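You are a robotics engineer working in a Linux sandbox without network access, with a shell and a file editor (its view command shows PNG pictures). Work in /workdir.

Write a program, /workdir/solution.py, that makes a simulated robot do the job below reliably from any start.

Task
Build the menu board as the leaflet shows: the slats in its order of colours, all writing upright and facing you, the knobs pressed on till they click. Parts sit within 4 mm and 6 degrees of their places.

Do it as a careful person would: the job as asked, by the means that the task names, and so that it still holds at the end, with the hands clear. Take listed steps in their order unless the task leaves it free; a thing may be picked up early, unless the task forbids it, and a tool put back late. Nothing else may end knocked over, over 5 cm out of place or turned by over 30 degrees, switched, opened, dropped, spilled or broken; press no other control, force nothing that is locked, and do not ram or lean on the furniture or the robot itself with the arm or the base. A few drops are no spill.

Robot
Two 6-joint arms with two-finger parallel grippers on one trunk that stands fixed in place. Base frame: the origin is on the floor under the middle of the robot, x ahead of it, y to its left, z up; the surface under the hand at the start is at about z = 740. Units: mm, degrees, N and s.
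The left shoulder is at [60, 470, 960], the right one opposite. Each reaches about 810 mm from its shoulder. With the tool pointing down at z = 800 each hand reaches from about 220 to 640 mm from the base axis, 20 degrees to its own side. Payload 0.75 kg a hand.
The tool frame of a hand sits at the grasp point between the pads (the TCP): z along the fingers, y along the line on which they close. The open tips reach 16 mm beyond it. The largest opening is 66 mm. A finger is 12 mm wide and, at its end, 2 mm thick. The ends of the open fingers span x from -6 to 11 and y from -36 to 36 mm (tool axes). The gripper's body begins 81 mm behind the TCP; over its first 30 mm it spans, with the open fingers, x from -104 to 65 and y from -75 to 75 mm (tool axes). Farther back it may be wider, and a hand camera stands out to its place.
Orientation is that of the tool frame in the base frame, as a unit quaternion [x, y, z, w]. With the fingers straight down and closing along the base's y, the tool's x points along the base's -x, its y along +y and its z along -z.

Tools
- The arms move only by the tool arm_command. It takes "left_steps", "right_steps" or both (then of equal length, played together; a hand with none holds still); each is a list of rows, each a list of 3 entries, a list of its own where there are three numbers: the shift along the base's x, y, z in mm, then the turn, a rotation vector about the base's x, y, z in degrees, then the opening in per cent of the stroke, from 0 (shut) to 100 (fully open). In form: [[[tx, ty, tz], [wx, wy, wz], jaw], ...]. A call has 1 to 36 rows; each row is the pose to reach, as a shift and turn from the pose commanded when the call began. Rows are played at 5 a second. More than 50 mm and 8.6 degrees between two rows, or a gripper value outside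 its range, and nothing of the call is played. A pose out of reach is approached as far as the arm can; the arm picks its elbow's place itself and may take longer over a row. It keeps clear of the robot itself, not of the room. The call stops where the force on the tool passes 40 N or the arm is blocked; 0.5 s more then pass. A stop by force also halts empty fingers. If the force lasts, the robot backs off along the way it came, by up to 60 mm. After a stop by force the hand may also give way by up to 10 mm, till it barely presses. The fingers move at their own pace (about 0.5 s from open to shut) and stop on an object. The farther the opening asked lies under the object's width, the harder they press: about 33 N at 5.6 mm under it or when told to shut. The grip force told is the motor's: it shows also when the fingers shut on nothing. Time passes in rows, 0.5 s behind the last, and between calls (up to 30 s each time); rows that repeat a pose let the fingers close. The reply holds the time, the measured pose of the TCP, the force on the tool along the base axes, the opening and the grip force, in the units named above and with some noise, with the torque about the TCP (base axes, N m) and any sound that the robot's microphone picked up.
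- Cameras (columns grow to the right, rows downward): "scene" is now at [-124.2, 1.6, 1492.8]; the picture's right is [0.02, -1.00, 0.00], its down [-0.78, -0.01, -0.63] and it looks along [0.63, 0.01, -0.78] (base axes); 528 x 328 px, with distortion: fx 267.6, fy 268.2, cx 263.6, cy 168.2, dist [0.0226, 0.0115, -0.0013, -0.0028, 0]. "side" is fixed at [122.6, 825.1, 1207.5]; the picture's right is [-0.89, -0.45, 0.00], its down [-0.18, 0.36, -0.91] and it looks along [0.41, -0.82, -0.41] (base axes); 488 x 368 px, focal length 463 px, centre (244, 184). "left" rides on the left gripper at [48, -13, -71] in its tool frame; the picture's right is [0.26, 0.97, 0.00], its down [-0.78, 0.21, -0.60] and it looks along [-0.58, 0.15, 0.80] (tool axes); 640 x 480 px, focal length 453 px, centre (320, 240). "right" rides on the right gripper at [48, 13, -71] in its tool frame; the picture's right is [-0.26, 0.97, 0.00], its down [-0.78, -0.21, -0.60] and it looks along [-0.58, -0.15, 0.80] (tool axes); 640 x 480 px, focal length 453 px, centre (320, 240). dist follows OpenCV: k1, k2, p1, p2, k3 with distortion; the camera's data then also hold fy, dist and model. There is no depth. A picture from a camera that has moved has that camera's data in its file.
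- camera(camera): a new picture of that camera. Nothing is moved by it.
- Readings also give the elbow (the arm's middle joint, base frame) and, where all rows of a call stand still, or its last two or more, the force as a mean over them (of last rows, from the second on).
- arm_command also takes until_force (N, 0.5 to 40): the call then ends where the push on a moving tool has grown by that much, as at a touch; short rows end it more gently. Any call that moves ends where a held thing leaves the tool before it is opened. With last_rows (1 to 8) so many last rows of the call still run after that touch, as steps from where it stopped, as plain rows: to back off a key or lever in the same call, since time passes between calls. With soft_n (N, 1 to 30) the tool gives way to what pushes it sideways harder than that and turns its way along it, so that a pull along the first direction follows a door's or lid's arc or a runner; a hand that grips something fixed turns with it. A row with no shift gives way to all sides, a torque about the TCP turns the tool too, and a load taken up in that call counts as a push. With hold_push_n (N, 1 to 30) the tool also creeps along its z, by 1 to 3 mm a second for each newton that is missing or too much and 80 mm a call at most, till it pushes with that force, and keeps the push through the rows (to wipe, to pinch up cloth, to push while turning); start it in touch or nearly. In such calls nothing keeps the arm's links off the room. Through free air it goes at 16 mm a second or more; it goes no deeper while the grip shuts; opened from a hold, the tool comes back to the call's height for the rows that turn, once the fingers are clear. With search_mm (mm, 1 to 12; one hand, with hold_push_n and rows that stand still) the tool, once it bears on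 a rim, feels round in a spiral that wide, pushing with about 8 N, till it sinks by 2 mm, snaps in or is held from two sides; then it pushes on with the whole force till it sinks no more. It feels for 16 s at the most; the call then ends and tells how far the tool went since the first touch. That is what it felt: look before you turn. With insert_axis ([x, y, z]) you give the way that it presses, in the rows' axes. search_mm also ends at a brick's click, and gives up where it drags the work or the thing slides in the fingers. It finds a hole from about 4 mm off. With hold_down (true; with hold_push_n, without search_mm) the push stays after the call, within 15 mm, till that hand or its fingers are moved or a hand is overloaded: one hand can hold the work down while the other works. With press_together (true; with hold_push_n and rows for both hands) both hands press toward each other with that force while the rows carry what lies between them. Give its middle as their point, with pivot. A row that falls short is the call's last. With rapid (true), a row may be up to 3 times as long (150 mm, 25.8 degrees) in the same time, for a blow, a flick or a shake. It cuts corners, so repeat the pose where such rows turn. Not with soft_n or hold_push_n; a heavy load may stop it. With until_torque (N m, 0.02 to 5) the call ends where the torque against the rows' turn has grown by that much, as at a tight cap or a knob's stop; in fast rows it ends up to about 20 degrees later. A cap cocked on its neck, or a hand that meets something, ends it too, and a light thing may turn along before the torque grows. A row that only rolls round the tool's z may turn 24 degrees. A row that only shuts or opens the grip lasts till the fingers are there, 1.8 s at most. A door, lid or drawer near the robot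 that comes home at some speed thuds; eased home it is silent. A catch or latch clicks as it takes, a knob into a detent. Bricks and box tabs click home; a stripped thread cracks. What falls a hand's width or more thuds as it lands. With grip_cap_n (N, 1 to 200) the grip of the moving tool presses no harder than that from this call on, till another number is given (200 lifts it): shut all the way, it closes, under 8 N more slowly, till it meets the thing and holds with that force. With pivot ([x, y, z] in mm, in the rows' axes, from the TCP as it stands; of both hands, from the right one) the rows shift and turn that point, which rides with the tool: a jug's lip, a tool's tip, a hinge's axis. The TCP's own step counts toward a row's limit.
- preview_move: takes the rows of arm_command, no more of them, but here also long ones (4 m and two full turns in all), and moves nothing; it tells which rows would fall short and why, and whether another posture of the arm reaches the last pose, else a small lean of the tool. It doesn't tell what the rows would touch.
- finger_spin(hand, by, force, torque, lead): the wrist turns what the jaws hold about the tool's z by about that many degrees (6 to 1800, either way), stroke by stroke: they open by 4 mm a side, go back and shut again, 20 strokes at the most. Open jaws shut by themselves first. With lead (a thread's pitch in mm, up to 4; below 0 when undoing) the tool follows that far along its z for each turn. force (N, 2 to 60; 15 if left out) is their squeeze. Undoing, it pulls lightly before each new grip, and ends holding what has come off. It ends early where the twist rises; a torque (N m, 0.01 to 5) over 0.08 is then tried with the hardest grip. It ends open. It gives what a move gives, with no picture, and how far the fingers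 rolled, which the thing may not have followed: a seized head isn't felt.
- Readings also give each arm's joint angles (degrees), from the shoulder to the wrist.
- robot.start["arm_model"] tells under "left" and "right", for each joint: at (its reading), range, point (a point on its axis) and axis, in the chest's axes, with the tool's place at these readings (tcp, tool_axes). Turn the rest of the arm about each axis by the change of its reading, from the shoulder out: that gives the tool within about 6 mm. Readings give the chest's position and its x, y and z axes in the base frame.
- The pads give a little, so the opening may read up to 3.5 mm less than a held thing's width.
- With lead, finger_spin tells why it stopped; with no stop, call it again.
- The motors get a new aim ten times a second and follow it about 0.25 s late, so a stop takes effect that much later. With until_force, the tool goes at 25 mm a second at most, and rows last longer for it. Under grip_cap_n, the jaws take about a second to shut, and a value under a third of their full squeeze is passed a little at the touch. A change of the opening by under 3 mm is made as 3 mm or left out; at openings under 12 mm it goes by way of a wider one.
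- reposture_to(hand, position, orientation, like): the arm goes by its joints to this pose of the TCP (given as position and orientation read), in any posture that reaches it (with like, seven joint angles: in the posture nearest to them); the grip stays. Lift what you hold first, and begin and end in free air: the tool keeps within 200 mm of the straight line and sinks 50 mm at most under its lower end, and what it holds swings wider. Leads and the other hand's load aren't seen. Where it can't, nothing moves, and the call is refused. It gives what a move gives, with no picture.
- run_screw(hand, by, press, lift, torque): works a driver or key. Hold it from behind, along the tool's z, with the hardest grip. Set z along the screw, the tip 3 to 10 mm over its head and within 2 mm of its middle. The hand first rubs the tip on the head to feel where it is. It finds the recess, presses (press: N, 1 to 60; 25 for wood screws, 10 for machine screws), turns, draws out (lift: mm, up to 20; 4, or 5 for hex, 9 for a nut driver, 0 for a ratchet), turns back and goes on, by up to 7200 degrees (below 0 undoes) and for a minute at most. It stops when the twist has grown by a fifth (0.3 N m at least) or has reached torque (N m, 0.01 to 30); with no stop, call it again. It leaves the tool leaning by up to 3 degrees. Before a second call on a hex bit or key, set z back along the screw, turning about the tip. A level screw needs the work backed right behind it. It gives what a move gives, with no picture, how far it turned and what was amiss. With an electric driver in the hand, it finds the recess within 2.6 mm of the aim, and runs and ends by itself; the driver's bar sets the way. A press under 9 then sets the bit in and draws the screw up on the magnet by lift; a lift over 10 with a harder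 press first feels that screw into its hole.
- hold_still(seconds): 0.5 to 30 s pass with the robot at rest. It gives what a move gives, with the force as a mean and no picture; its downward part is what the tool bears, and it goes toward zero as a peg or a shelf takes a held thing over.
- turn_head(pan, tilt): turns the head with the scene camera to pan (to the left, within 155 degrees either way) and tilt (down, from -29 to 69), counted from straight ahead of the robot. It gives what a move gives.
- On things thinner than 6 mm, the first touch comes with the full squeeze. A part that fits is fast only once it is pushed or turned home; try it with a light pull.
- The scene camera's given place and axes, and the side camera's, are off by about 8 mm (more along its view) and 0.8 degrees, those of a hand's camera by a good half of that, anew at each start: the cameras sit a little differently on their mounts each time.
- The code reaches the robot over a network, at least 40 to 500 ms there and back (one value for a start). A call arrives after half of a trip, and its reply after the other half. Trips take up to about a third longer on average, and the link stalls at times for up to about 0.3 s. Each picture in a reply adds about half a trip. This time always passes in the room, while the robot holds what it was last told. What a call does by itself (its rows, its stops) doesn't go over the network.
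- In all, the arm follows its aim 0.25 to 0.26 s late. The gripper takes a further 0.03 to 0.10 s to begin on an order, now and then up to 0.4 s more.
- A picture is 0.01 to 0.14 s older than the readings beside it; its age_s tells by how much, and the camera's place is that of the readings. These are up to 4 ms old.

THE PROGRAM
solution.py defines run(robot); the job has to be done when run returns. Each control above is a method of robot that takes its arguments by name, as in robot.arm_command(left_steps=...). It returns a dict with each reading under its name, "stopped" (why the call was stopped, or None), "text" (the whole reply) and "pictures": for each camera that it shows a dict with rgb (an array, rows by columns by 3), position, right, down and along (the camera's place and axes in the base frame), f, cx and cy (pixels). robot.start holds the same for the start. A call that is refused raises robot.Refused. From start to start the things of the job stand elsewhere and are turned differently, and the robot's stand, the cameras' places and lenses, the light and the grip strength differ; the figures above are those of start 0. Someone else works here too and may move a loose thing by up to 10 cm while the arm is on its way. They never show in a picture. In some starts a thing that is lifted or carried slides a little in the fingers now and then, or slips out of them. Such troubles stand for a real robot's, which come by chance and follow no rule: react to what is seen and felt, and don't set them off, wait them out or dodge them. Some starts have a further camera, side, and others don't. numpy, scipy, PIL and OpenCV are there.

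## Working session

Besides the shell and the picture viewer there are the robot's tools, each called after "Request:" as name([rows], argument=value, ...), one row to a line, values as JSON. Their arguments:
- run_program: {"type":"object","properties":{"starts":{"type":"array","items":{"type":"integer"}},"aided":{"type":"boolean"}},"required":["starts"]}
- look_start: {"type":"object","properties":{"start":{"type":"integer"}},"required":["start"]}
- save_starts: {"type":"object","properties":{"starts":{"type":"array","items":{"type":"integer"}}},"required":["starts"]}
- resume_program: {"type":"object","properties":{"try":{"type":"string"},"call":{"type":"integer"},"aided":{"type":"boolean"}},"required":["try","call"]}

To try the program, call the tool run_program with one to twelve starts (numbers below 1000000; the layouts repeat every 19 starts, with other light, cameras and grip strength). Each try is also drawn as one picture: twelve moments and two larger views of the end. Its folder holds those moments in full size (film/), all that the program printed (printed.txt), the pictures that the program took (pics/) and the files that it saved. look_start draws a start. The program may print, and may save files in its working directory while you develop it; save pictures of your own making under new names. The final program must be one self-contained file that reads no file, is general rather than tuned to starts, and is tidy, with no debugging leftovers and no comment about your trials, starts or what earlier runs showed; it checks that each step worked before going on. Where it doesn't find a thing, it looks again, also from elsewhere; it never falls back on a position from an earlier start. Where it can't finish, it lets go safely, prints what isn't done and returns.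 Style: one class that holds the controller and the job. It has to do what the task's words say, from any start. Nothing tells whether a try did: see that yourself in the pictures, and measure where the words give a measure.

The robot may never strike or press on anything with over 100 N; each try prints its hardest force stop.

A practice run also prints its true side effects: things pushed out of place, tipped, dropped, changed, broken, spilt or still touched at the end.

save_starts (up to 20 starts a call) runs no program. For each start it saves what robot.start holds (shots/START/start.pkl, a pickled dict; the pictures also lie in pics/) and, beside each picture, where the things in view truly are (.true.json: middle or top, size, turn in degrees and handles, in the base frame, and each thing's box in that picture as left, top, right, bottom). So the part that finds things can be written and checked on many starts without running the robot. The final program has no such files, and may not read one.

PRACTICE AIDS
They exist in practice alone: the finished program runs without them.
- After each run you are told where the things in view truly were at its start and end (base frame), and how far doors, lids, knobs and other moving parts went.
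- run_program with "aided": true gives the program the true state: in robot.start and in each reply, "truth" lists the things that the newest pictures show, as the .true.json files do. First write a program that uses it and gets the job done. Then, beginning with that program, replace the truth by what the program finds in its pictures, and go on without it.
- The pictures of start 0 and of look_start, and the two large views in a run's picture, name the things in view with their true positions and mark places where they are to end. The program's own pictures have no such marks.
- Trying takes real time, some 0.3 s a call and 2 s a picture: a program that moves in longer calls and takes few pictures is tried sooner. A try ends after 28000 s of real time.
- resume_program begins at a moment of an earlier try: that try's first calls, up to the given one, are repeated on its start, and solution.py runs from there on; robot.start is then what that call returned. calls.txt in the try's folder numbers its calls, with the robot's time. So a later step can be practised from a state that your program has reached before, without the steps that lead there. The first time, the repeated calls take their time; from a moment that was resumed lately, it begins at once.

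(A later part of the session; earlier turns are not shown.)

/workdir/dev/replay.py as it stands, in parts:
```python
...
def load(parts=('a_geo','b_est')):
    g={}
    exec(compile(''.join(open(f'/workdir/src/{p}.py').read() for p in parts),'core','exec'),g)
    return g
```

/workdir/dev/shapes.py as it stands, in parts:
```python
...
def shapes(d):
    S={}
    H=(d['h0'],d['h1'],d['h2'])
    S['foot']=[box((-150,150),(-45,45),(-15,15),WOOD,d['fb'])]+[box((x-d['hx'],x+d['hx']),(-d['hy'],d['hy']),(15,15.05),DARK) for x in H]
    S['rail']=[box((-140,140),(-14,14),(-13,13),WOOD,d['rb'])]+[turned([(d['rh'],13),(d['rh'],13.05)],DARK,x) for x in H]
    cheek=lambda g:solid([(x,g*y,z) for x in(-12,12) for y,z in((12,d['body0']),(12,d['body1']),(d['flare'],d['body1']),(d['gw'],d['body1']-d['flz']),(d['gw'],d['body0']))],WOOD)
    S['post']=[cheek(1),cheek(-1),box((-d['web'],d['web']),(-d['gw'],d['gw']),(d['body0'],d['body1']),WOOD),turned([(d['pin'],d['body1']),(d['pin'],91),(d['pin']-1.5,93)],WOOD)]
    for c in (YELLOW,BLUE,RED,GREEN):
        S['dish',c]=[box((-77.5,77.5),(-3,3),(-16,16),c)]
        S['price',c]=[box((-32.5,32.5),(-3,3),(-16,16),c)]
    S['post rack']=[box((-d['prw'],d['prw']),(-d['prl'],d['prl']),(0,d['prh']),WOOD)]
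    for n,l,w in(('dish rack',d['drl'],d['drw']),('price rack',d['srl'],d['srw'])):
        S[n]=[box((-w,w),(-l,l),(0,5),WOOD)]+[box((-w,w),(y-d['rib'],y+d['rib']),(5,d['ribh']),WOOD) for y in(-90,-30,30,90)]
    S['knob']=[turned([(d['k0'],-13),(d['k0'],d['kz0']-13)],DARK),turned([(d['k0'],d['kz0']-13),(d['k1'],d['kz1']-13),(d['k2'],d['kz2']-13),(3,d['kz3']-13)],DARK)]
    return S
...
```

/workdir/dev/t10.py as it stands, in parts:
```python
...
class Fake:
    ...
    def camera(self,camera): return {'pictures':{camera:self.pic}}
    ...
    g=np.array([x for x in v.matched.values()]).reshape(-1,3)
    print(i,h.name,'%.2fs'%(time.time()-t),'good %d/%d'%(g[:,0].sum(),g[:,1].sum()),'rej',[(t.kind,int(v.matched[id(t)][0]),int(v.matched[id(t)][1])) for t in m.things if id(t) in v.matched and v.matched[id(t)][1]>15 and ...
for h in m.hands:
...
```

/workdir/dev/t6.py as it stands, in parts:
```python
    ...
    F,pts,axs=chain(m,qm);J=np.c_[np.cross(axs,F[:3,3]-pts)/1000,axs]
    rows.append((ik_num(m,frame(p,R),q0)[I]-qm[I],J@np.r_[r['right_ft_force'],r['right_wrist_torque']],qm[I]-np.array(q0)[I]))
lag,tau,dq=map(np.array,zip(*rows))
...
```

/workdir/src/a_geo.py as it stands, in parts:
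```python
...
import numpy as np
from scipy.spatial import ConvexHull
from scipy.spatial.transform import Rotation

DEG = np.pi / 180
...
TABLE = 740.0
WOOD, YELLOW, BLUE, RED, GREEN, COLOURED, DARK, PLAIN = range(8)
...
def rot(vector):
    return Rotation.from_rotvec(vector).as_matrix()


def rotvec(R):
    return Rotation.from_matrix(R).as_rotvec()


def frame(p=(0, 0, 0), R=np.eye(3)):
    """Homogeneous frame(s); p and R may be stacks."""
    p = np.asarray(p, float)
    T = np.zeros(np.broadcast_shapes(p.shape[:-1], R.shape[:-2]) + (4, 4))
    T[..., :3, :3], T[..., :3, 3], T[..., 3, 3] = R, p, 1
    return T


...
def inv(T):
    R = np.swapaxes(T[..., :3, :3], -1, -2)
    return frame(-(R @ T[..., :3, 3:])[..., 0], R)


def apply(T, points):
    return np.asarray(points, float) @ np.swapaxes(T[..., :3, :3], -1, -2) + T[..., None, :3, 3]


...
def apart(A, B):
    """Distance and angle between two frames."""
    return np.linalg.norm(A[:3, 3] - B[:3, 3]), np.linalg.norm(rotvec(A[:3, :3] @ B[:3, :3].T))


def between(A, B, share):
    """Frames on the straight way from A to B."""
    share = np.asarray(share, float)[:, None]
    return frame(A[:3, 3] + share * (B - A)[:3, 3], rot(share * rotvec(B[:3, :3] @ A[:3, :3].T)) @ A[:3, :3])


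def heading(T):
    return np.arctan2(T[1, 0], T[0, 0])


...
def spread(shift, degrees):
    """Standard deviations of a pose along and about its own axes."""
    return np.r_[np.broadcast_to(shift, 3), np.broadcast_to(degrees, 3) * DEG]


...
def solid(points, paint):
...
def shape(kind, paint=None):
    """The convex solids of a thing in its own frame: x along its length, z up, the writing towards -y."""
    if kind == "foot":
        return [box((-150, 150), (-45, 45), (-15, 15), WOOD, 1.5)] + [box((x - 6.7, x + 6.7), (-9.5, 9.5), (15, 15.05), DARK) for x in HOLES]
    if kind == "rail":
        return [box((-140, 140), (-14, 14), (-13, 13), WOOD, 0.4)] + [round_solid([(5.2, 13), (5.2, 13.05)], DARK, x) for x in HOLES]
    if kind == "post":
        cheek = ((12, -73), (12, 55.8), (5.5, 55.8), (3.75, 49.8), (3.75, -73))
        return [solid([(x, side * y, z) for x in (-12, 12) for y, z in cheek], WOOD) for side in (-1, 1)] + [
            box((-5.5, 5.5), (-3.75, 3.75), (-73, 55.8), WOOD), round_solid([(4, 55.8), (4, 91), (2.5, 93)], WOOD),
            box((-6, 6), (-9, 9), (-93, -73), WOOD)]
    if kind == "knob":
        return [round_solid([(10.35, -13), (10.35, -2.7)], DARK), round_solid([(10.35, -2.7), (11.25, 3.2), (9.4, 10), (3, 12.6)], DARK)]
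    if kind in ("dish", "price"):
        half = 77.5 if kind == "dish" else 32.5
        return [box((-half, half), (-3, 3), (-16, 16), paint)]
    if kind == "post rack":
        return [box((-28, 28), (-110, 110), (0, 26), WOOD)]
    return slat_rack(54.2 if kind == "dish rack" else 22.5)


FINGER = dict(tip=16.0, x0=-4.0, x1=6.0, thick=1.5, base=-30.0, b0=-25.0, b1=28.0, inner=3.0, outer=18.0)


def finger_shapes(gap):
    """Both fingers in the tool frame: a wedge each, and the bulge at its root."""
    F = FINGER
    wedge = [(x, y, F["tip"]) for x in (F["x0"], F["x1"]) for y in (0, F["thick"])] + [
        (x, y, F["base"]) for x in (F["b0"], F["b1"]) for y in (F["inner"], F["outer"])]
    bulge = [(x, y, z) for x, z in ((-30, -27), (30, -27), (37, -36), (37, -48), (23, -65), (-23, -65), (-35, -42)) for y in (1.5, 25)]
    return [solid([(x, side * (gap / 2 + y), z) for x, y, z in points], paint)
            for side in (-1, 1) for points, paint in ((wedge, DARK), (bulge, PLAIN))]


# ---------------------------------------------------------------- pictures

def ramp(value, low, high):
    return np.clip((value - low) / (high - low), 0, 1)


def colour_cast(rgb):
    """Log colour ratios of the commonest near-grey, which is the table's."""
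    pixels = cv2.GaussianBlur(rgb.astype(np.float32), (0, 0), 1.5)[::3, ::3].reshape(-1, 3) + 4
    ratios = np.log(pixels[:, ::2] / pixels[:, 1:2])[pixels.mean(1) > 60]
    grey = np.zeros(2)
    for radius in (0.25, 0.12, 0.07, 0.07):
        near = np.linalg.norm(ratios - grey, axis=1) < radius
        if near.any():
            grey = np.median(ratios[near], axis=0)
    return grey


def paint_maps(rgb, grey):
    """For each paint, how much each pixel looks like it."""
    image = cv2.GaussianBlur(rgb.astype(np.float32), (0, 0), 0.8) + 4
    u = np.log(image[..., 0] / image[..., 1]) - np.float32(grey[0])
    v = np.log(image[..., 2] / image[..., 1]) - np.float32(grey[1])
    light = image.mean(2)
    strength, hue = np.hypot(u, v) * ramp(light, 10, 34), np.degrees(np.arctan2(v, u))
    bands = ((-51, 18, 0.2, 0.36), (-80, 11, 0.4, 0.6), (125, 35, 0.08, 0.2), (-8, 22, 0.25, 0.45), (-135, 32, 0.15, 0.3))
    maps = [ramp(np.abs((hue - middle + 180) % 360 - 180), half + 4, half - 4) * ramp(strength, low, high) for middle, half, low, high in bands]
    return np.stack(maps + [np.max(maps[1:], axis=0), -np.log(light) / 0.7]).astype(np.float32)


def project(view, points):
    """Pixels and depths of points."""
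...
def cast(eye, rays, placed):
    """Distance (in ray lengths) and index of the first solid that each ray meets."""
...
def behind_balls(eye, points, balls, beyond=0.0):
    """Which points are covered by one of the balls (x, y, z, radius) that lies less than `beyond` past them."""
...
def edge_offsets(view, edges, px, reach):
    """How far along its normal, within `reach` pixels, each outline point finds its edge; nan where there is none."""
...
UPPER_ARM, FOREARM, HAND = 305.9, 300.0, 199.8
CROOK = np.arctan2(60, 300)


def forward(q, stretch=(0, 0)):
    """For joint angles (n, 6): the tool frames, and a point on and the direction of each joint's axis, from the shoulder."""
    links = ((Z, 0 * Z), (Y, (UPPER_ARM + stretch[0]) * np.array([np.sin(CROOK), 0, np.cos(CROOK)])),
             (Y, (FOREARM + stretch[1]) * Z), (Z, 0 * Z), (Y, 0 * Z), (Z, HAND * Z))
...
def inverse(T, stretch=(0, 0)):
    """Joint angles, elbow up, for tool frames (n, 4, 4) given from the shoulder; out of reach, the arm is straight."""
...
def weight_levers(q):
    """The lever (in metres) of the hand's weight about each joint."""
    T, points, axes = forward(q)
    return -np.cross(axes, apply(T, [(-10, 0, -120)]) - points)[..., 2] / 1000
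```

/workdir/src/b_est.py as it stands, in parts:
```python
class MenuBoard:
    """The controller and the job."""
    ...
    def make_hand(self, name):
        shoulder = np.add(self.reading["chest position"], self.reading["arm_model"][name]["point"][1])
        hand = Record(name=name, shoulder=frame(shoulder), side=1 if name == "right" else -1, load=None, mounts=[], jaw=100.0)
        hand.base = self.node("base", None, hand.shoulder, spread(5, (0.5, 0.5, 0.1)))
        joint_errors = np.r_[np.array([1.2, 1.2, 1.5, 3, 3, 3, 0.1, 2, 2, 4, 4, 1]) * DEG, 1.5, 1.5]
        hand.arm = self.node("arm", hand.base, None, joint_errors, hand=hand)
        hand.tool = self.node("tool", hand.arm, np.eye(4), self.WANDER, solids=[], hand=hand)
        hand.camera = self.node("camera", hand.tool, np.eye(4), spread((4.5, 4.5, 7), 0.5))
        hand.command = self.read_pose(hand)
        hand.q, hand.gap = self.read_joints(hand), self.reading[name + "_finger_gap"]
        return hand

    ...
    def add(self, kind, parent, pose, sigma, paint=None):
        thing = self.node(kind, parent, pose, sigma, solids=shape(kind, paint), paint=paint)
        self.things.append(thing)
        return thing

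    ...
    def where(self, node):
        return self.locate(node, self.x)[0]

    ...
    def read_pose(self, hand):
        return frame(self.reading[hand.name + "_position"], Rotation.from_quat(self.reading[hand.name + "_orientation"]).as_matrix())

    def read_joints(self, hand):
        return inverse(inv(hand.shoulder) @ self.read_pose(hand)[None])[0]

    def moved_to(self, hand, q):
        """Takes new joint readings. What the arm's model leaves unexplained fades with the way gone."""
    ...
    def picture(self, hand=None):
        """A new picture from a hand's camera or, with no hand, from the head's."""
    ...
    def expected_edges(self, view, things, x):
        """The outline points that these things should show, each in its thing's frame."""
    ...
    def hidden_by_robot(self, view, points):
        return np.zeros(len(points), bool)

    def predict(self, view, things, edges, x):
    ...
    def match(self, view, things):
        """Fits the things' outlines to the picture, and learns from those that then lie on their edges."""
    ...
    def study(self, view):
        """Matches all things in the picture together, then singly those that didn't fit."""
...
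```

View /workdir/dev/a.png

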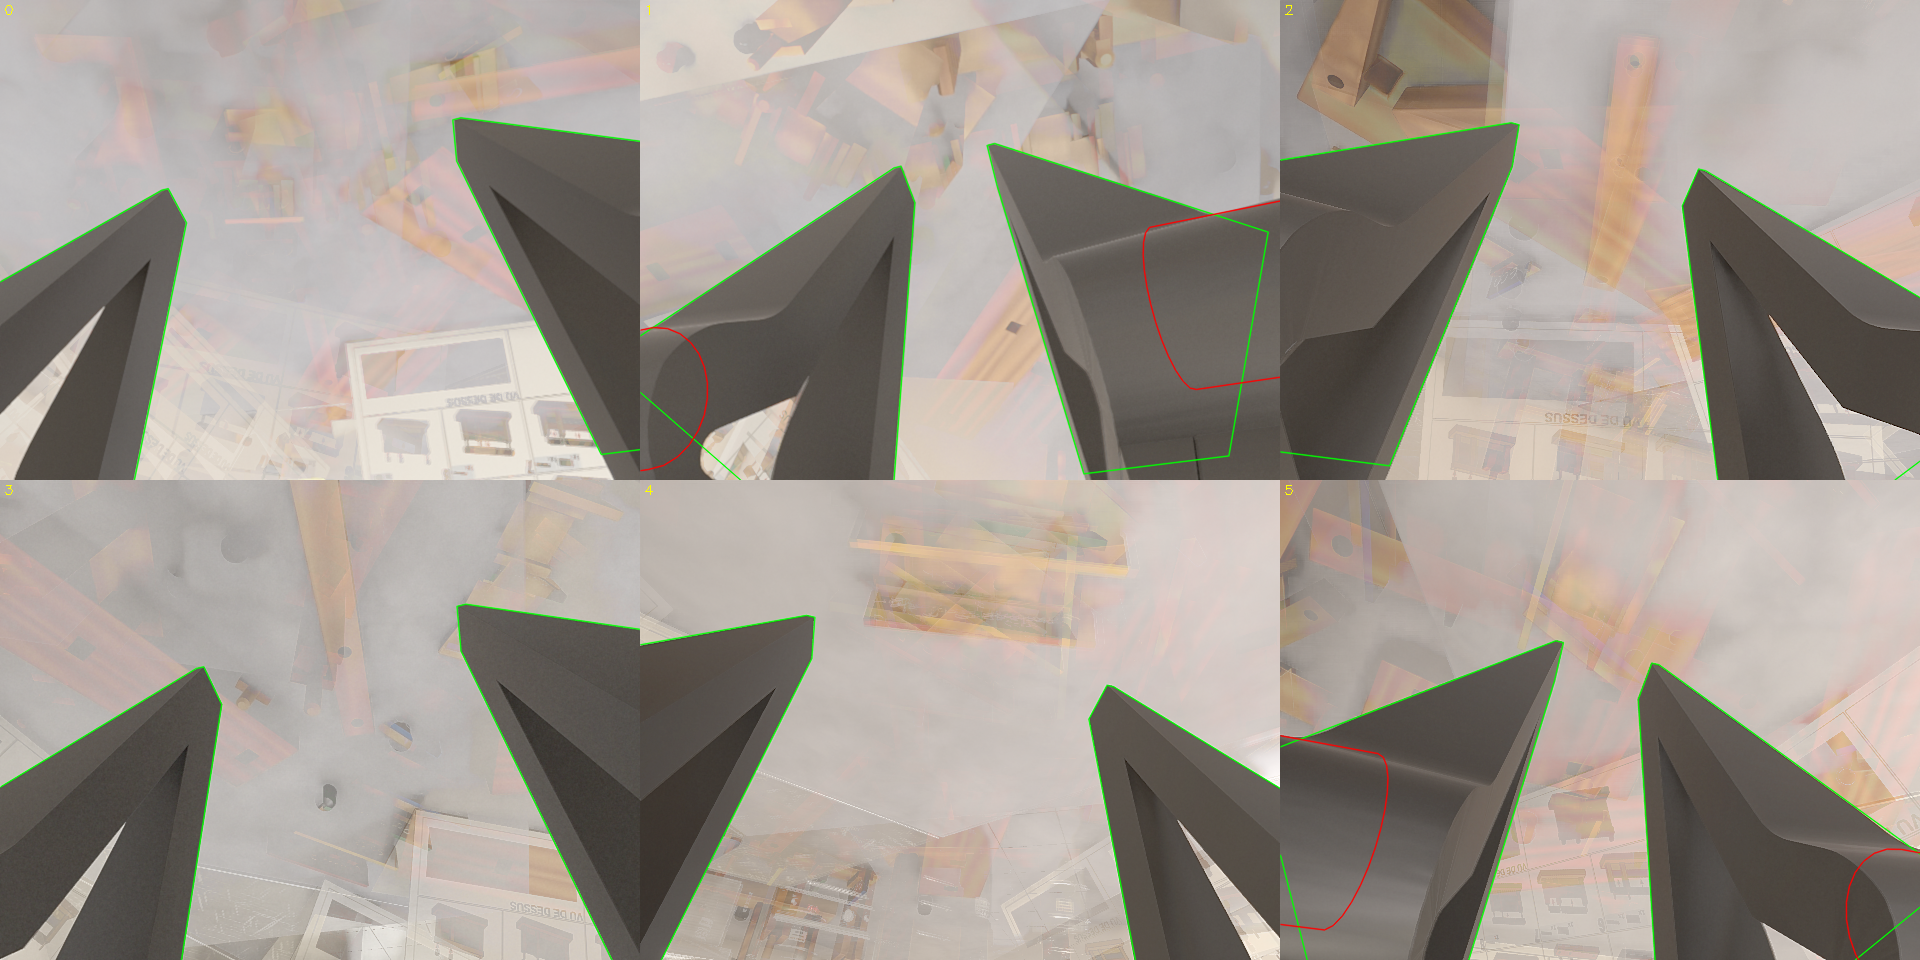

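```bash
cd /workdir/src; python3 - <<'E'
s=open('a_geo.py').read()
a=s.index('FINGER = dict(');b=s.index('# ---------------------------------------------------------------- pictures')
s=s[:a]+'''def finger_shapes(gap):
    """Both fingers in the tool frame: a wedge each, and the bulge at its root."""
    wedge = [(x, y, 17.5) for x in (-1.4, 8.6) for y in (0.05, 1.75)] + [(-21.9, 5.75, -40), (-21.9, 26.9, -40), (24.85, 5.75, -40), (20.15, 26.9, -40)]
    bulge = [(x, y, z) for x, z in ((24, -40), (27, -45), (27, -52), (20, -62), (-24, -62), (-24, -40)) for y in (5.5, 42)]
    return [solid([(x, side * (gap / 2 + y), z) for x, y, z in points], paint)
            for side in (-1, 1) for points, paint in ((wedge, DARK), (bulge, PLAIN))]


def chain(start, end):
    """Overlapping balls (x, y, z, radius) from one ball to another."""
    start, end = np.array(start, float), np.array(end, float)
    length, balls, share = np.linalg.norm((end - start)[:3]), [end], 0.0
    while share < 1:
        balls.append(start + share * (end - start))
        share += max(1.1 * balls[-1][3], 3.5) / length
    return balls


def gripper_balls(gap, side):
    """The gripper with its two cameras, as balls in the tool frame."""
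    finger = sum((chain((x, 1.2, 15.5, 1.6), root) for x, root in (
        (0, (-17, 10, -40, 5.5)), (0, (-17, 22, -40, 5.5)), (7.2, (20, 10, -40, 5.5)), (7.2, (16, 22, -40, 5.5)), (3.6, (1.5, 16, -40, 11)))), [])
    finger = np.array(finger + chain((-14, 15, -51, 12), (16, 15, -51, 12)) + chain((-13, 31, -53, 12), (15, 31, -53, 12))) + (0, gap / 2, 0, 0)
    half = chain((-9, 0, -78, 16), (-9, 60, -78, 16)) + chain((9, 0, -78, 16), (9, 60, -78, 16)) + chain((-82, 7, -106, 23), (-30, 5, -125, 15))
    body = chain((-6, 0, -112, 34), (-6, 0, -200, 38)) + chain((54, 13 * side, -73, 15), (20, 0, -97, 7))
    return np.vstack([np.vstack([finger, half]) * (1, mirror, 1, 1) for mirror in (-1, 1)] + body)


def thing_balls(solids):
    """Balls along the edges of the box round a thing."""
    points = np.vstack([body.points for body in solids])
    corners = np.array(list(itertools.product(*zip(points.min(0), points.max(0)))))
    lines = [np.linspace(a, b, int(np.abs(a - b).max() / 9) + 2) for a, b in itertools.combinations(corners, 2) if (a != b).sum() == 1]
    return np.pad(np.unique(np.vstack(lines), axis=0), ((0, 0), (0, 1)), constant_values=1)


def carried(T, balls):
    """The balls, given in the frame(s) T, in the room."""
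    centres = apply(T, balls[:, :3])
    return np.concatenate([centres, np.broadcast_to(balls[:, 3:], centres.shape[:-1] + (1,))], -1)


'''+s[b:]
s=s.replace("from scipy.spatial import ConvexHull\n","from scipy.sparse.csgraph import dijkstra\nfrom scipy.spatial import ConvexHull\nfrom scipy.spatial.distance import cdist\n")
s=s.replace("CROOK = np.arctan2(60, 300)\n",'''CROOK = np.arctan2(60, 300)
LOWEST = np.array([-150, -95, 22, -170, 18, -171]) * DEG
HIGHEST = np.array([150, 67, 155, 170, 121, 171]) * DEG
SWEEP = np.array([520, 480, 380, 220, 220, 110])  # mm that the gripper goes per radian of each joint
PARKED = np.array([0, -25, 110, 0, 85, 0]) * DEG
''')
s=s.rstrip()+'''


def slack(q):
    """The angle left to the nearest joint limit."""
    return np.minimum(q - LOWEST, HIGHEST - q).min(-1)


class Failed(Exception):
    """A step did not work."""


'''
open('a_geo.py','w').write(s)
s=open('b_est.py').read()
s=s.replace('''        return np.zeros(len(points), bool)
''','''        balls = [self.arm_balls(hand, hand.q[None])[0] for hand in self.hands if hand is not view.hand]
        return behind_balls(view.T[:3, 3], points, np.vstack(balls) + (0, 0, 0, 2.5), 150)
''')
s=s.replace('''        hand.command = self.read_pose(hand)
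''','''        hand.command, hand.way = self.read_pose(hand), np.zeros(6)
        hand.drag = np.outer([0, 1, 0], [0.35, 0.8, 0.6, 0.15, 0.17, 0.3]).T * DEG
        hand.drag_doubt = np.array([np.diag(np.square([1, 0.15, 0.5]))] * 6)
''')
open('b_est.py','w').write(s)
E
cat > c_move.py <<'E'
    # ------------------------------------------------------------ planning

    def other(self, hand):
        return self.left if hand is self.right else self.right

    def joints(self, hand, T):
        """The joint readings at which the tool truly is at the frames T."""
        error, wander = self.x[hand.arm.slot], self.x[hand.tool.slot]
        q = inverse(inv(self.where(hand.base)) @ T @ inv(frame(wander[:3], rot(wander[3:]))), error[12:])
        true = q - error[:6] - error[6:12] * weight_levers(q)
        true[q[:, 2] < CROOK + 0.05, 2] = 0
        return true

    def arm_balls(self, hand, q, gap=None):
        """Balls round the gripper, the forearm and the upper arm, for joint readings (n, 6)."""
        error, base = self.x[hand.arm.slot], self.where(hand.base)
        tool, points, _ = forward(q + error[:6] + error[6:12] * weight_levers(q + error[:6]), error[12:])
        shoulder, elbow, wrist = np.moveaxis(apply(base, points[:, 1:4]), 1, 0)
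        links = np.concatenate([np.linspace(shoulder, elbow, 6, axis=1), np.linspace(elbow, wrist, 9, axis=1)], 1)
        gripper = carried(base @ tool, gripper_balls(hand.gap if gap is None else gap, hand.side))
        return np.concatenate([gripper, np.pad(links, ((0, 0), (0, 0), (0, 1)), constant_values=42)], 1)

    def clearance(self, hand, q, gap=None, ignore=(), laden=True, alone=False):
        """The room in mm (at most 60) that is left round the arm and its load, for joint readings (n, 6)."""
        balls = self.arm_balls(hand, q, gap)
        own = np.linalg.norm(balls[:, :-15, None, :3] - balls[:, None, -9:-2, :3], axis=-1) - balls[:, :-15, None, 3]
        room = np.where(own.min((1, 2)) < 32, -1.0, 60.0)
        if hand.load and laden:
            error = self.x[hand.arm.slot]
            tool = self.where(hand.base) @ forward(q + error[:6] + error[6:12] * weight_levers(q + error[:6]), error[12:])[0]
            balls = np.concatenate([carried(tool @ inv(self.where(hand.tool)) @ self.where(hand.load), thing_balls(hand.load.solids)), balls], 1)
        centres, radii = balls[:, :-15, :3], balls[0, :-15, 3]
        stand = np.maximum(centres[..., 0] - self.STAND[0], centres[..., 2] - self.STAND[1])
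        room = np.minimum(room, (np.minimum(stand, np.minimum(centres[..., 2] - TABLE, centres[..., 1] - self.WALL)) - radii).min(1))
        centres, radii = balls[..., :3].reshape(-1, 3), balls[..., 3].ravel()
        gaps = np.full(len(radii), 60.0)
        for thing in self.things:
            if thing is not hand.load and not any(thing is other for other in ignore):
                T = self.where(thing)
                local = (centres - T[:3, 3]) @ T[:3, :3]
                corners = np.vstack([body.points for body in thing.solids])
                near = np.flatnonzero((np.maximum(corners.min(0) - local, local - corners.max(0)).max(1) - radii < gaps))
                for body in thing.solids if len(near) else ():
                    outside = np.abs(local[near] - body.middle) - body.half
                    distance = np.linalg.norm(np.maximum(outside, 0), axis=1) + np.minimum(outside.max(1), 0)
                    gaps[near] = np.minimum(gaps[near], distance - radii[near])
        if not alone:
            theirs = self.arm_balls(self.other(hand), self.other(hand).q[None])[0]
            theirs, big = theirs[theirs[:, 3] > 7], radii > 7
            gaps[big] = np.minimum(gaps[big], (cdist(centres[big], theirs[:, :3]) - theirs[:, 3]).min(1) - radii[big] - 35)
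        return np.minimum(room, gaps.reshape(len(q), -1).min(1))

    STAND, WALL = (175.0, 840.0), -635.0

    def route(self, hand, goal, margin):
        """Joint readings on a free way to `goal`. Near its ends the way may be as narrow as they are."""
        ends = np.array([hand.q, goal])
        narrow = self.clearance(hand, ends) - 2

        def free(q):
            away = cdist(q * SWEEP, ends * SWEEP)
            return (self.clearance(hand, q) >= np.minimum((narrow + 0.12 * away).min(1), margin)) & ((slack(q) > 0) | (away.min(1) < 60))

        def line(a, b):
            return np.linspace(a, b, int(np.linalg.norm((b - a) * SWEEP) / 16) + 2)

        if free(line(*ends)).all():
            return line(*ends)[1:]
        tools = hand.shoulder @ forward(ends)[0]
        for count in (60, 250):
            raised = [inverse(inv(hand.shoulder) @ frame(height * Z) @ tools) for height in (25, 50, 90, 150, 220)]
            scattered = ends[0] + self.random.uniform(-0.1, 1.1, (count, 1)) * (ends[1] - ends[0]) + self.random.normal(
                (0, -0.25, 0, 0, 0, 0), np.array([0.2, 0.25, 0.3, 0.25, 0.3, 0.3]) * (count / 60) ** 0.4, (count, 6))
            nodes = np.vstack(raised + [scattered])
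            nodes = np.vstack([ends, nodes[free(nodes)]])
            cost, checked = cdist(nodes * SWEEP, nodes * SWEEP) ** 1.05 + 15, {}
            while len(checked) < 2 * count:
                distance, before = dijkstra(cost, indices=0, return_predecessors=True)
                if np.isinf(distance[1]):
                    break
                way = [1]
                while way[0]:
                    way.insert(0, before[way[0]])
                for a, b in zip(way, way[1:]):
                    if (a, b) not in checked:
                        checked[a, b] = free(line(nodes[a], nodes[b])).all()
                    if not checked[a, b]:
                        cost[a, b] = cost[b, a] = 0
                        break
                else:
                    return np.vstack([line(nodes[a], nodes[b])[1:] for a, b in zip(way, way[1:])])
        raise Failed(f"the {hand.name} arm finds no free way")

    def viewpoints(self, hand, points, distance, margin, unlike=(), low=25):
        """Joint readings from which the hand's camera sees the points well, best first, apart from the `unlike` ones."""
        n = 5000
        bearing, rise = self.random.uniform(-np.pi, np.pi, n), np.arcsin(self.random.uniform(np.sin(low * DEG), 1, n))
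        R = rot(np.outer(bearing, Z)) @ rot(np.outer(np.pi / 2 + rise, Y)) @ rot(np.outer(self.random.uniform(-np.pi, np.pi, n), Z))
        far = distance * self.random.uniform(0.9, 1.4, n)
        cameras = frame(points.mean(0) - far[:, None] * (R @ (0, -0.2, 0.98)), R)
        mount = inv(self.where(hand.tool)) @ self.where(hand.camera)
        q = self.joints(hand, cameras @ inv(mount))
        q, cameras, far = (value[slack(q) > 4 * DEG] for value in (q, cameras, far))
        local = apply(inv(cameras), points)
        fingers = carried(inv(mount), gripper_balls(hand.gap, hand.side))
        shown = (np.abs(local[..., :2]) < local[..., 2:] * (0.64, 0.47)).all(-1) & ~behind_balls(0 * Z, local, fingers[fingers[:, 2] > 25] + (0, 0, 0, 1))
        cost = 0.5 * far / distance + np.linalg.norm((q - hand.q) * SWEEP, axis=1) / 4000
        for earlier in unlike:
            cost += np.exp(-np.linalg.norm(q - earlier, axis=1) ** 2 / (45 * DEG) ** 2)
        best = np.argsort(cost - 2 * shown.mean(1))[:150]
        best = best[self.clearance(hand, q[best]) > margin][:50] if len(best) else best
        placed = [(body, self.where(thing)) for thing in self.things for body in thing.solids]
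        theirs = self.arm_balls(self.other(hand), self.other(hand).q[None])[0]
        for k in best:
            eye = cameras[k, :3, 3]
            shown[k] &= (cast(eye, points - eye, placed)[0] > 1 - 25 / far[k]) & ~behind_balls(eye, points, theirs, 100)
        return q[sorted((k for k in best if shown[k].any()), key=lambda k: cost[k] - 2 * shown[k].mean())]

    # ------------------------------------------------------------ moving

    def take_reading(self, reply):
        self.reading = reply
        for hand in self.hands:
            self.moved_to(hand, self.read_joints(hand))
            hand.gap = reply[hand.name + "_finger_gap"]

    def send(self, hand, frames, **options):
        """Plays commanded tool frames, one to a row."""
        rows = [hand.command]
        for T in frames:
            distance, angle = apart(rows[-1], T)
            rows += list(between(rows[-1], T, np.linspace(0, 1, int(max(distance / 45, angle / (8 * DEG))) + 2)[1:]))
        for first in range(1, len(rows), 36):
            steps = [[(T - hand.command)[:3, 3].tolist(), (rotvec(T[:3, :3] @ hand.command[:3, :3].T) / DEG).tolist(), hand.jaw] for T in rows[first:first + 36]]
            self.take_reading(self.robot.arm_command(**{hand.name + "_steps": steps}, **options))
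            hand.command = rows[first + len(steps) - 1]
            if self.reading["stopped"]:
                hand.command = self.read_pose(hand)
                raise Failed(f"the {hand.name} arm was stopped: {self.reading['stopped']}")

    def drag_terms(self, q, way):
        """Each joint trails its command by an offset, by friction against its way, and by its sag."""
        return np.stack([np.ones(6), way, weight_levers(q[None])[0]], 1)

    def follow(self, hand, path, learn=True, rest=1):
        """Moves through the joint readings `path`, commanding each joint ahead by what it trails."""
        commands, last, driven = [], hand.q, np.zeros(6, bool)
        for q in path:
            moving = np.abs(q - last) > 0.05 * DEG
            hand.way, last, driven = np.where(moving, np.sign(q - last), hand.way), np.where(moving, q, last), driven | moving
            commands.append(last + (self.drag_terms(q, hand.way) * hand.drag).sum(1))
        self.send(hand, hand.shoulder @ forward(np.array(commands + commands[-1:] * rest))[0])
        if learn:
            for j, terms in enumerate(self.drag_terms(hand.q, hand.way)):
                doubt = hand.drag_doubt[j]
                doubt += np.diag(np.square([0.05, 0.03, 0.02]))
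                gain = doubt @ terms / (terms @ doubt @ terms + (0.1 if driven[j] else 0.3) ** 2)
                hand.drag[j] += gain * np.clip(last[j] - hand.q[j], -2 * DEG, 2 * DEG)
                doubt -= np.outer(gain, terms @ doubt)

    def travel(self, hand, goal, margin=22):
        path = self.route(hand, goal, margin)
        self.follow(hand, path[(len(path) - 1) % 2::2])

    def glide(self, hand, T, step=12, **options):
        """Moves the tool straight to where it truly is at T."""
        now = self.where(hand.tool)
        distance, angle = apart(now, T)
        path = self.joints(hand, between(now, T, np.linspace(0, 1, int(max(distance, 200 * angle) / step) + 2)[1:]))
        if slack(path).min() < -3 * DEG:
            raise Failed(f"the {hand.name} arm can't reach")
        self.follow(hand, path, **options)

    def set_gap(self, hand, gap, **options):
        hand.jaw = float(np.clip(gap / 0.66, 0, 100))
        self.send(hand, [hand.command] * 4, **options)

E
cat > ../dev/harness.py <<'E'


# ================================================================= development harness
import json, pickle, time, sys, os
np.set_printoptions(precision=2, suppress=True, linewidth=200)


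class Spy:
    def __init__(self, robot):
        self._r = robot; self.start = robot.start; self.Refused = robot.Refused; self.n = 0; self.truth = {}; self.last = robot.start

    def __getattr__(self, name):
        f = getattr(self._r, name)
        def call(**k):
            self.n += 1
            r = f(**k)
            if name != 'camera': self.last = r
            if r.get('truth') is not None and name == 'camera': self.truth = r['truth']
            extra = [l for l in r['text'].split('\n') if not l.startswith(('t:', 'left_', 'right_', 'chest', 'head pan', 'truth')) and l.strip()]
            if extra and name != 'camera': print('   [%d %s]' % (self.n, name), ' | '.join(extra)[:400])
            return r
        return call


def overlay(m, view, name):
    im = cv2.resize(np.uint8(view.rgb[:, :, ::-1]), None, fx=1 if view.hand else 2, fy=1 if view.hand else 2, interpolation=cv2.INTER_CUBIC)
    k = 1 if view.hand else 2
    things = m.things + [view.hand.tool] * bool(view.hand)
    e = m.expected_edges(view, things, m.x)
    if len(e.owner):
        px = project(view, e.points)[0]; off = edge_offsets(view, e, px, np.full(len(px), 3.))
        for p, o in zip(px, off):
            q = ((p + .5) * k - .5) * 16
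            cv2.circle(im, (int(q[0]), int(q[1])), 18, (0, 0, 255) if np.isnan(o) else (0, 255, 0) if abs(o) < 1.2 else (255, 0, 255), -1, cv2.LINE_AA, 4)
    cv2.imwrite(name + '.jpg', im)


def from_truth(m, things):
    by = {}
    for t in things: by.setdefault(t['name'], []).append(t)
    T = lambda t: frame(t['centre'], rot(t['yaw'] * DEG * Z))
    flat = spread((3, 3, 0.1), (0.05, 0.05, 1.5))
    m.foot = m.add('foot', None, T(by['menu board foot'][0]), flat); m.rail = m.add('rail', None, T(by['top rail'][0]), flat)
    m.knobs = [m.add('knob', None, T(t), flat) for t in by['post knob']]
    m.posts = [m.add('post', None, T(t), flat) for t in by['grooved post']]
    m.slats = {(n, c): m.add(n, None, T(t), spread((3, 3, 0.2), (0.7, 0.1, 1.5)), c) for n in ('dish', 'price') for t, c in zip(by[n + ' slat'], (YELLOW, BLUE, RED, GREEN))}
    for n, k in (('dish rack', 'dish slat'), ('price rack', 'price slat'), ('post rack', 'grooved post')):
        c = np.mean([t['centre'] for t in by[k]], 0); c[2] = 740
        m.add(n, None, frame(c, rot(by[k][0]['yaw'] * DEG * Z)), flat)


def show(T):
    return '%s yaw %.1f tilt %.1f' % (T[:3, 3].round(1), heading(T) / DEG, np.arccos(np.clip(T[2, 2], -1, 1)) / DEG)

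E
cat > ../dev/build.py <<'E'
import sys,glob
parts=sorted(glob.glob('/workdir/src/[a-y]_*.py'))
s=''.join(open(p).read() for p in parts)
if len(sys.argv)>1: s+=open('/workdir/dev/harness.py').read()+open(sys.argv[1]).read()
else: s+=open('/workdir/src/z_run.py').read()
compile(s,'solution.py','exec')
open('/workdir/solution.py','w').write(s)
print(len(s.split('\n')),'lines')
E
cat > ../dev/e1.py <<'E'
def corners(m,t):
    p=np.vstack([b.points for b in t.solids]);return apply(m.where(t),np.array(list(itertools.product(*zip(p.min(0),p.max(0))))))
def calibrate(m):
    for h in m.hands:
        T=h.shoulder@forward(PARKED[None])[0][0]
        m.take_reading(m.robot.reposture_to(hand=h.name,position=(m.read_pose(h)[:3,3]+20*Z).tolist(),orientation=Rotation.from_matrix(m.read_pose(h)[:3,:3]).as_quat().tolist()) ) if 0 else None
    for h in m.hands:
        T=frame(m.read_pose(h)[:3,3]+20*Z,m.read_pose(h)[:3,:3])
        m.take_reading(m.robot.reposture_to(hand=h.name,position=T[:3,3].tolist(),orientation=Rotation.from_matrix(T[:3,:3]).as_quat().tolist()));h.command=T
        print('reposture',inverse(inv(h.shoulder)@T[None])[0]/DEG-h.q/DEG)
        v=m.picture(h);m.match(v,[h.tool]);print('fingers',v.matched,m.x[h.camera.slot]/spread(1,1));overlay(m,v,'fing_'+h.name)
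    for h in m.hands: m.travel(h,PARKED,40)
    for h in m.hands:
        seen=[]
        near=[t for t in m.things if t.kind in(('dish rack','foot','rail') if h is m.left else ('price rack','post rack','foot'))]
        for i in range(9):
            t=near[i%3];t0=time.time()
            Q=m.viewpoints(h,corners(m,t),330 if i<3 else 250,50 if i<3 else 30,seen,45);t1=time.time()
            m.travel(h,Q[0],45 if i<3 else 25);seen.append(Q[0]);t2=time.time()
            v=m.picture(h);T0=v.T.copy()
            if i<2:m.match(v,[h.tool])
            m.study(v);g=np.array(list(v.matched.values()));overlay(m,v,'v%03d'%m.robot.n)
            print(h.name,t.kind,'t %.1f %.1f %.1f'%(t1-t0,t2-t1,time.time()-t2),'good %d/%d'%(g[:,0].sum(),g[:,1].sum()),'step',(v.T-T0)[:3,3],'qerr',(h.q-Q[0])/DEG)
        print(h.drag.T/DEG)
        m.travel(h,PARKED)
def run(robot):
    r=Spy(robot);m=MenuBoard(r);from_truth(m,robot.start['truth'])
    calibrate(m)
    h=m.right
    R=rot(np.pi*Y)
    for yaw,p in((90,(360,-60,900)),(-90,(330,-120,950)),(0,(300,0,880))):
        T=frame(p,rot(yaw*DEG*Z)@R)
        m.travel(h,m.joints(h,frame(60*Z)@T[None])[0])
        for dz in(40,40,25,15,15,8,4,0,0,0,-10,-20):
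            G=frame(dz*Z)@T;m.glide(h,G);W=m.where(h.tool)
            print(dz,(W-G)[:3,3],rotvec(W[:3,:3]@G[:3,:3].T)/DEG,h.way,r.last['right_ft_force'])
        print(h.drag.T/DEG)
    pv=r.preview_move(right_steps=[[[0,0,100],[0,0,0],100],[[400,0,100],[0,0,0],100]]);print({k:v for k,v in pv.items() if k!='truth'})
    pv=r.preview_move(right_steps=[[[0,0,100],[0,0,0],100]]);print({k:v for k,v in pv.items() if k!='truth'})
E
cd ..; python3 dev/build.py dev/e1.py; python3 -c "
import json
for i in range(19):
    t=json.load(open(f'/workdir/shots/{i}/pics/000_scene.true.json'))['things']
    print(i,len(t),[(x['centre'][:2],x['yaw']) for x in t if x['name'] in('menu board foot','top rail')],[x['centre'][:2] for x in t if 'knob' in x['name']])
"
```

```text
853 lines
0 16 [([556.0, -10.0], -134.0), ([372.0, 30.0], 95.0)] [[658.0, -353.0], [308.0, -64.0], [309.0, -170.0]]
1 16 [([489.0, -10.0], -96.0), ([249.0, 256.0], -83.0)] [[381.0, -38.0], [393.0, 113.0], [305.0, -406.0]]
2 16 [([567.0, -58.0], 65.0), ([285.0, 106.0], 92.0)] [[370.0, -65.0], [383.0, -145.0], [433.0, -101.0]]
3 16 [([531.0, 21.0], -67.0), ([353.0, 3.0], 82.0)] [[478.0, -438.0], [599.0, -211.0], [353.0, -424.0]]
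4 16 [([530.0, 4.0], 131.0), ([360.0, -36.0], -88.0)] [[311.0, -5.0], [326.0, -233.0], [302.0, -379.0]]
5 16 [([464.0, 28.0], 65.0), ([308.0, -25.0], -97.0)] [[217.0, -47.0], [230.0, -334.0], [241.0, -155.0]]
6 16 [([494.0, -25.0], -111.0), ([296.0, 46.0], -94.0)] [[358.0, 64.0], [302.0, -346.0], [261.0, -364.0]]
7 16 [([547.0, 38.0], 65.0), ([296.0, 161.0], -92.0)] [[443.0, -419.0], [360.0, -339.0], [341.0, -404.0]]
8 16 [([480.0, -45.0], -70.0), ([336.0, -18.0], 88.0)] [[345.0, -346.0], [367.0, -392.0], [403.0, -488.0]]
9 16 [([491.0, -12.0], 48.0), ([317.0, -40.0], -90.0)] [[255.0, -68.0], [607.0, -304.0], [420.0, -466.0]]
10 16 [([540.0, -105.0], -180.0), ([528.0, 134.0], 159.0)] [[639.0, -233.0], [310.0, -369.0], [312.0, -196.0]]
11 16 [([455.0, 41.0], -83.0), ([296.0, 17.0], 90.0)] [[286.0, -225.0], [221.0, -68.0], [356.0, -77.0]]
12 16 [([523.0, -32.0], 77.0), ([302.0, -48.0], -116.0)] [[286.0, -406.0], [273.0, -455.0], [252.0, -342.0]]
13 16 [([496.0, 82.0], -141.0), ([307.0, 58.0], 89.0)] [[250.0, -7.0], [257.0, 70.0], [459.0, -447.0]]
14 16 [([442.0, -4.0], -95.0), ([238.0, -58.0], 80.0)] [[379.0, -456.0], [345.0, -103.0], [289.0, -486.0]]
15 16 [([379.0, -63.0], -7.0), ([613.0, -117.0], 100.0)] [[452.0, -257.0], [325.0, -261.0], [261.0, -477.0]]
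16 16 [([531.0, -3.0], -83.0), ([377.0, 52.0], 69.0)] [[288.0, -306.0], [470.0, -398.0], [415.0, -122.0]]
17 16 [([524.0, 3.0], 91.0), ([317.0, 28.0], 91.0)] [[553.0, -443.0], [413.0, -3.0], [412.0, -67.0]]
18 16 [([531.0, -10.0], 77.0), ([323.0, -33.0], -73.0)] [[253.0, -501.0], [313.0, -350.0], [421.0, -138.0]]
```

Request:
run_program(starts=[0,3], aided=true)

```text
start 0: the program ran to its end; ended at 230 s after 92 calls; force stops 0; side effects: none; picture: runs/006_start0/film.png
truly, at the start (base frame, mm): menu board foot middle [556.0, -10.0, 755.0], turned -134.0 degrees; grooved post middle [346.0, -315.0, 839.0], turned -98.0 degrees; grooved post middle [425.0, -326.0, 839.0], turned -98.0 degrees; grooved post middle [505.0, -337.0, 839.0], turned -98.0 degrees; dish slat middle [458.0, 287.0, 761.0], turned -101.0 degrees; dish slat middle [340.0, 311.0, 761.0], turned -101.0 degrees; dish slat middle [517.0, 276.0, 761.0], turned -101.0 degrees; dish slat middle [399.0, 299.0, 761.0], turned -101.0 degrees; price slat middle [474.0, -229.0, 761.0], turned -95.0 degrees; price slat middle [593.0, -240.0, 761.0], turned -95.0 degrees; price slat middle [414.0, -224.0, 761.0], turned -95.0 degrees; price slat middle [534.0, -234.0, 761.0], turned -95.0 degrees; top rail middle [372.0, 30.0, 753.0], turned 95.0 degrees; post knob middle [658.0, -353.0, 753.0], turned -168.0 degrees; post knob middle [308.0, -64.0, 753.0], turned 155.0 degrees; post knob middle [309.0, -170.0, 753.0], turned -25.0 degrees
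truly, at the end (base frame, mm): menu board foot middle [556.0, -10.0, 755.0], turned -134.0 degrees; grooved post middle [346.0, -315.0, 839.0], turned -98.0 degrees; grooved post middle [425.0, -326.0, 839.0], turned -98.0 degrees; grooved post middle [505.0, -337.0, 839.0], turned -98.0 degrees; dish slat middle [458.0, 287.0, 761.0], turned -101.0 degrees; dish slat middle [340.0, 311.0, 761.0], turned -101.0 degrees; dish slat middle [517.0, 276.0, 761.0], turned -101.0 degrees; dish slat middle [399.0, 299.0, 761.0], turned -101.0 degrees; price slat middle [474.0, -229.0, 761.0], turned -95.0 degrees; price slat middle [593.0, -240.0, 761.0], turned -95.0 degrees; price slat middle [414.0, -224.0, 761.0], turned -95.0 degrees; price slat middle [534.0, -234.0, 761.0], turned -95.0 degrees; top rail middle [372.0, 30.0, 753.0], turned 95.0 degrees; post knob middle [658.0, -353.0, 753.0], turned -168.0 degrees; post knob middle [308.0, -64.0, 753.0], turned 155.0 degrees; post knob middle [309.0, -170.0, 753.0], turned -25.0 degrees
[4.3, 6.7, -0.1]
   [81 arm_command] right joints allow a turn about the tool's z of: [110.0, -240.0]
25 [-0.06 -0.77 -0.58] [-0.08  0.07  0.05] [ 1.  1.  1.  1. -1.  1.] [-1.1, -2.2, 0.3]
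   [82 arm_command] right joints allow a turn about the tool's z of: [110.0, -240.0]
15 [0.01 0.66 0.87] [0.04 0.08 0.07] [ 1.  1.  1.  1. -1.  1.] [0.3, -0.3, 1.8]
   [83 arm_command] right joints allow a turn about the tool's z of: [110.0, -240.0]
15 [-0.6  -0.33 -0.66] [-0.19  0.08  0.07] [ 1. -1.  1. -1. -1.  1.] [2.4, 4.4, -0.3]
   [84 arm_command] right joints allow a turn about the tool's z of: [110.0, -240.0]
8 [-0.32  0.1   1.25] [ 0.05 -0.14 -0.02] [ 1.  1.  1. -1. -1.  1.] [0.0, 0.0, 2.0]
   [85 arm_command] right joints allow a turn about the tool's z of: [110.0, -240.0]
4 [-0.63 -0.39  1.13] [ 0.16 -0.15  0.11] [-1.  1.  1.  1. -1. -1.] [0.5, 0.1, 1.6]
   [86 arm_command] right joints allow a turn about the tool's z of: [110.0, -240.0]
0 [ 0.08 -0.49 -0.44] [-0.07 -0.03  0.23] [-1.  1. -1.  1. -1. -1.] [-2.3, -3.7, 0.6]
   [87 arm_command] right joints allow a turn about the tool's z of: [110.0, -240.0]
0 [ 0.4  -0.11 -0.75] [ 0.16  0.2  -0.23] [-1.  1. -1.  1.  1.  1.] [-2.9, -5.1, -0.2]
   [88 arm_command] right joints allow a turn about the tool's z of: [110.0, -240.0]
0 [ 0.05  0.63 -1.54] [-0.06 -0.13 -0.34] [ 1.  1. -1. -1.  1.  1.] [-2.4, -4.7, -0.1]
   [89 arm_command] right joints allow a turn about the tool's z of: [110.0, -240.0]
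-10 [ 0.35  0.53 -0.34] [-0.17  0.1  -0.33] [-1.  1.  1.  1. -1. -1.] [-0.5, -1.0, 0.2]
   [90 arm_command] right joints allow a turn about the tool's z of: [110.0, -230.0]
-20 [ 0.03 -0.34 -0.9 ] [-0.06  0.1   0.05] [-1.  1.  1.  1. -1. -1.] [0.7, 1.4, 0.9]
[[ 0.02 -0.62 -0.43  0.03 -0.03  0.03]
 [ 0.29  0.65  0.46  0.01  0.12  0.33]
 [ 0.   -0.99 -0.7  -1.16 -0.33 -0.08]]
   [91 preview_move] right hand would fall short: row 2 (row 2: the arm is stretched; short by 319.0 mm and 0.0 degrees; no clear posture reaches the last pose from here)
{'stopped': None, 'text': 'right hand would fall short: row 2 (row 2: the arm is stretched; short by 319.0 mm and 0.0 degrees; no clear posture reaches the last pose from here)', 'right hand would fall short': 'row 2 (row 2: the arm is stretched; short by 319.0 mm and 0.0 degrees; no clear posture reaches the last pose from here)', 'pictures': {}}
   [92 preview_move] every row is in reach
{'stopped': None, 'text': 'every row is in reach', 'every row is in reach': '', 'pictures': {}}

start 3: the program ran to its end; ended at 201 s after 90 calls; force stops 0; side effects: none; picture: runs/006_start3/film.png
truly, at the start (base frame, mm): menu board foot middle [531.0, 21.0, 755.0], turned -67.0 degrees; grooved post middle [293.0, -332.0, 839.0], turned -89.0 degrees; grooved post middle [373.0, -330.0, 839.0], turned -89.0 degrees; grooved post middle [453.0, -328.0, 839.0], turned -89.0 degrees; dish slat middle [435.0, 326.0, 761.0], turned -53.0 degrees; dish slat middle [339.0, 253.0, 761.0], turned -53.0 degrees; dish slat middle [482.0, 362.0, 761.0], turned -53.0 degrees; dish slat middle [387.0, 290.0, 761.0], turned -53.0 degrees; price slat middle [357.0, -187.0, 761.0], turned -91.0 degrees; price slat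 middle [477.0, -189.0, 761.0], turned -91.0 degrees; price slat middle [297.0, -186.0, 761.0], turned -91.0 degrees; price slat middle [417.0, -188.0, 761.0], turned -91.0 degrees; top rail middle [353.0, 3.0, 753.0], turned 82.0 degrees; post knob middle [478.0, -438.0, 753.0], turned -141.0 degrees; post knob middle [599.0, -211.0, 753.0], turned -12.0 degrees; post knob middle [353.0, -424.0, 753.0], turned 130.0 degrees
truly, at the end (base frame, mm): menu board foot middle [531.0, 21.0, 755.0], turned -67.0 degrees; grooved post middle [293.0, -332.0, 839.0], turned -89.0 degrees; grooved post middle [373.0, -330.0, 839.0], turned -89.0 degrees; grooved post middle [453.0, -328.0, 839.0], turned -89.0 degrees; dish slat middle [435.0, 326.0, 761.0], turned -53.0 degrees; dish slat middle [339.0, 253.0, 761.0], turned -53.0 degrees; dish slat middle [482.0, 362.0, 761.0], turned -53.0 degrees; dish slat middle [387.0, 290.0, 761.0], turned -53.0 degrees; price slat middle [357.0, -187.0, 761.0], turned -91.0 degrees; price slat middle [477.0, -189.0, 761.0], turned -91.0 degrees; price slat middle [297.0, -186.0, 761.0], turned -91.0 degrees; price slat middle [417.0, -188.0, 761.0], turned -91.0 degrees; top rail middle [353.0, 3.0, 753.0], turned 82.0 degrees; post knob middle [599.0, -211.0, 753.0], turned -12.0 degrees; post knob middle [353.0, -424.0, 753.0], turned 130.0 degrees; slat rack middle [387.0, -188.0, 747.0], turned -91.0 degrees
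0.6, 1.5, 0.9]
   [79 arm_command] right joints allow a turn about the tool's z of: [110.0, -230.0]
25 [-0.32 -0.24 -0.14] [ 0.   -0.11  0.3 ] [-1.  1.  1.  1. -1. -1.] [-0.5, 1.8, 2.2]
   [80 arm_command] right joints allow a turn about the tool's z of: [110.0, -230.0]
15 [-0.41 -0.86 -0.64] [ 0.01  0.02 -0.03] [-1.  1.  1.  1. -1.  1.] [1.0, 1.7, 1.3]
   [81 arm_command] right joints allow a turn about the tool's z of: [110.0, -230.0]
15 [ 0.58 -0.85 -2.66] [ 0.01  0.02 -0.24] [-1.  1. -1.  1.  1.  1.] [-2.9, -4.8, -0.7]
   [82 arm_command] right joints allow a turn about the tool's z of: [110.0, -230.0]
8 [-0.41  0.81  1.37] [ 0.36 -0.07  0.15] [ 1.  1.  1.  1. -1. -1.] [-0.2, 0.1, 0.9]
   [83 arm_command] right joints allow a turn about the tool's z of: [110.0, -230.0]
4 [-0.67  0.79  0.47] [ 0.27 -0.17  0.2 ] [ 1.  1.  1. -1. -1.  1.] [0.0, 0.2, 1.6]
   [84 arm_command] right joints allow a turn about the tool's z of: [110.0, -230.0]
0 [ 1.71 -2.65 -2.12] [-0.68  0.24 -0.35] [-1.  1.  1. -1. -1.  1.] [-0.6, -0.2, 0.2]
   [85 arm_command] right joints allow a turn about the tool's z of: [110.0, -230.0]
0 [-0.76 -0.99 -1.97] [-0.44  0.14  0.12] [ 1. -1.  1.  1. -1. -1.] [2.2, 3.6, -0.8]
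   [86 arm_command] right joints allow a turn about the tool's z of: [110.0, -230.0]
0 [-0.69  0.41 -0.52] [-0.09  0.04  0.23] [ 1. -1.  1.  1. -1. -1.] [3.3, 6.0, -1.3]
   [87 arm_command] right joints allow a turn about the tool's z of: [110.0, -230.0]
-10 [-0.32  0.68  2.26] [ 0.5  -0.02 -0.  ] [-1.  1.  1.  1. -1.  1.] [0.1, 1.2, 1.8]
   [88 arm_command] right joints allow a turn about the tool's z of: [110.0, -230.0]
-20 [ 0.66 -0.06 -0.19] [ 0.07 -0.13 -0.12] [-1.  1.  1. -1. -1.  1.] [-0.1, 0.0, 1.4]
[[-0.02  0.65 -1.12  0.11  0.29 -0.03]
 [ 0.21  0.85  0.38  0.08  0.08  0.31]
 [ 0.   -3.27  0.09 -0.67 -1.02 -0.01]]
   [89 preview_move] right hand would fall short: row 2 (row 2: the arm is stretched; short by 319.0 mm and 0.0 degrees; no clear posture reaches the last pose from here)
{'stopped': None, 'text': 'right hand would fall short: row 2 (row 2: the arm is stretched; short by 319.0 mm and 0.0 degrees; no clear posture reaches the last pose from here)', 'right hand would fall short': 'row 2 (row 2: the arm is stretched; short by 319.0 mm and 0.0 degrees; no clear posture reaches the last pose from here)', 'pictures': {}}
   [90 preview_move] every row is in reach
{'stopped': None, 'text': 'every row is in reach', 'every row is in reach': '', 'pictures': {}}
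```

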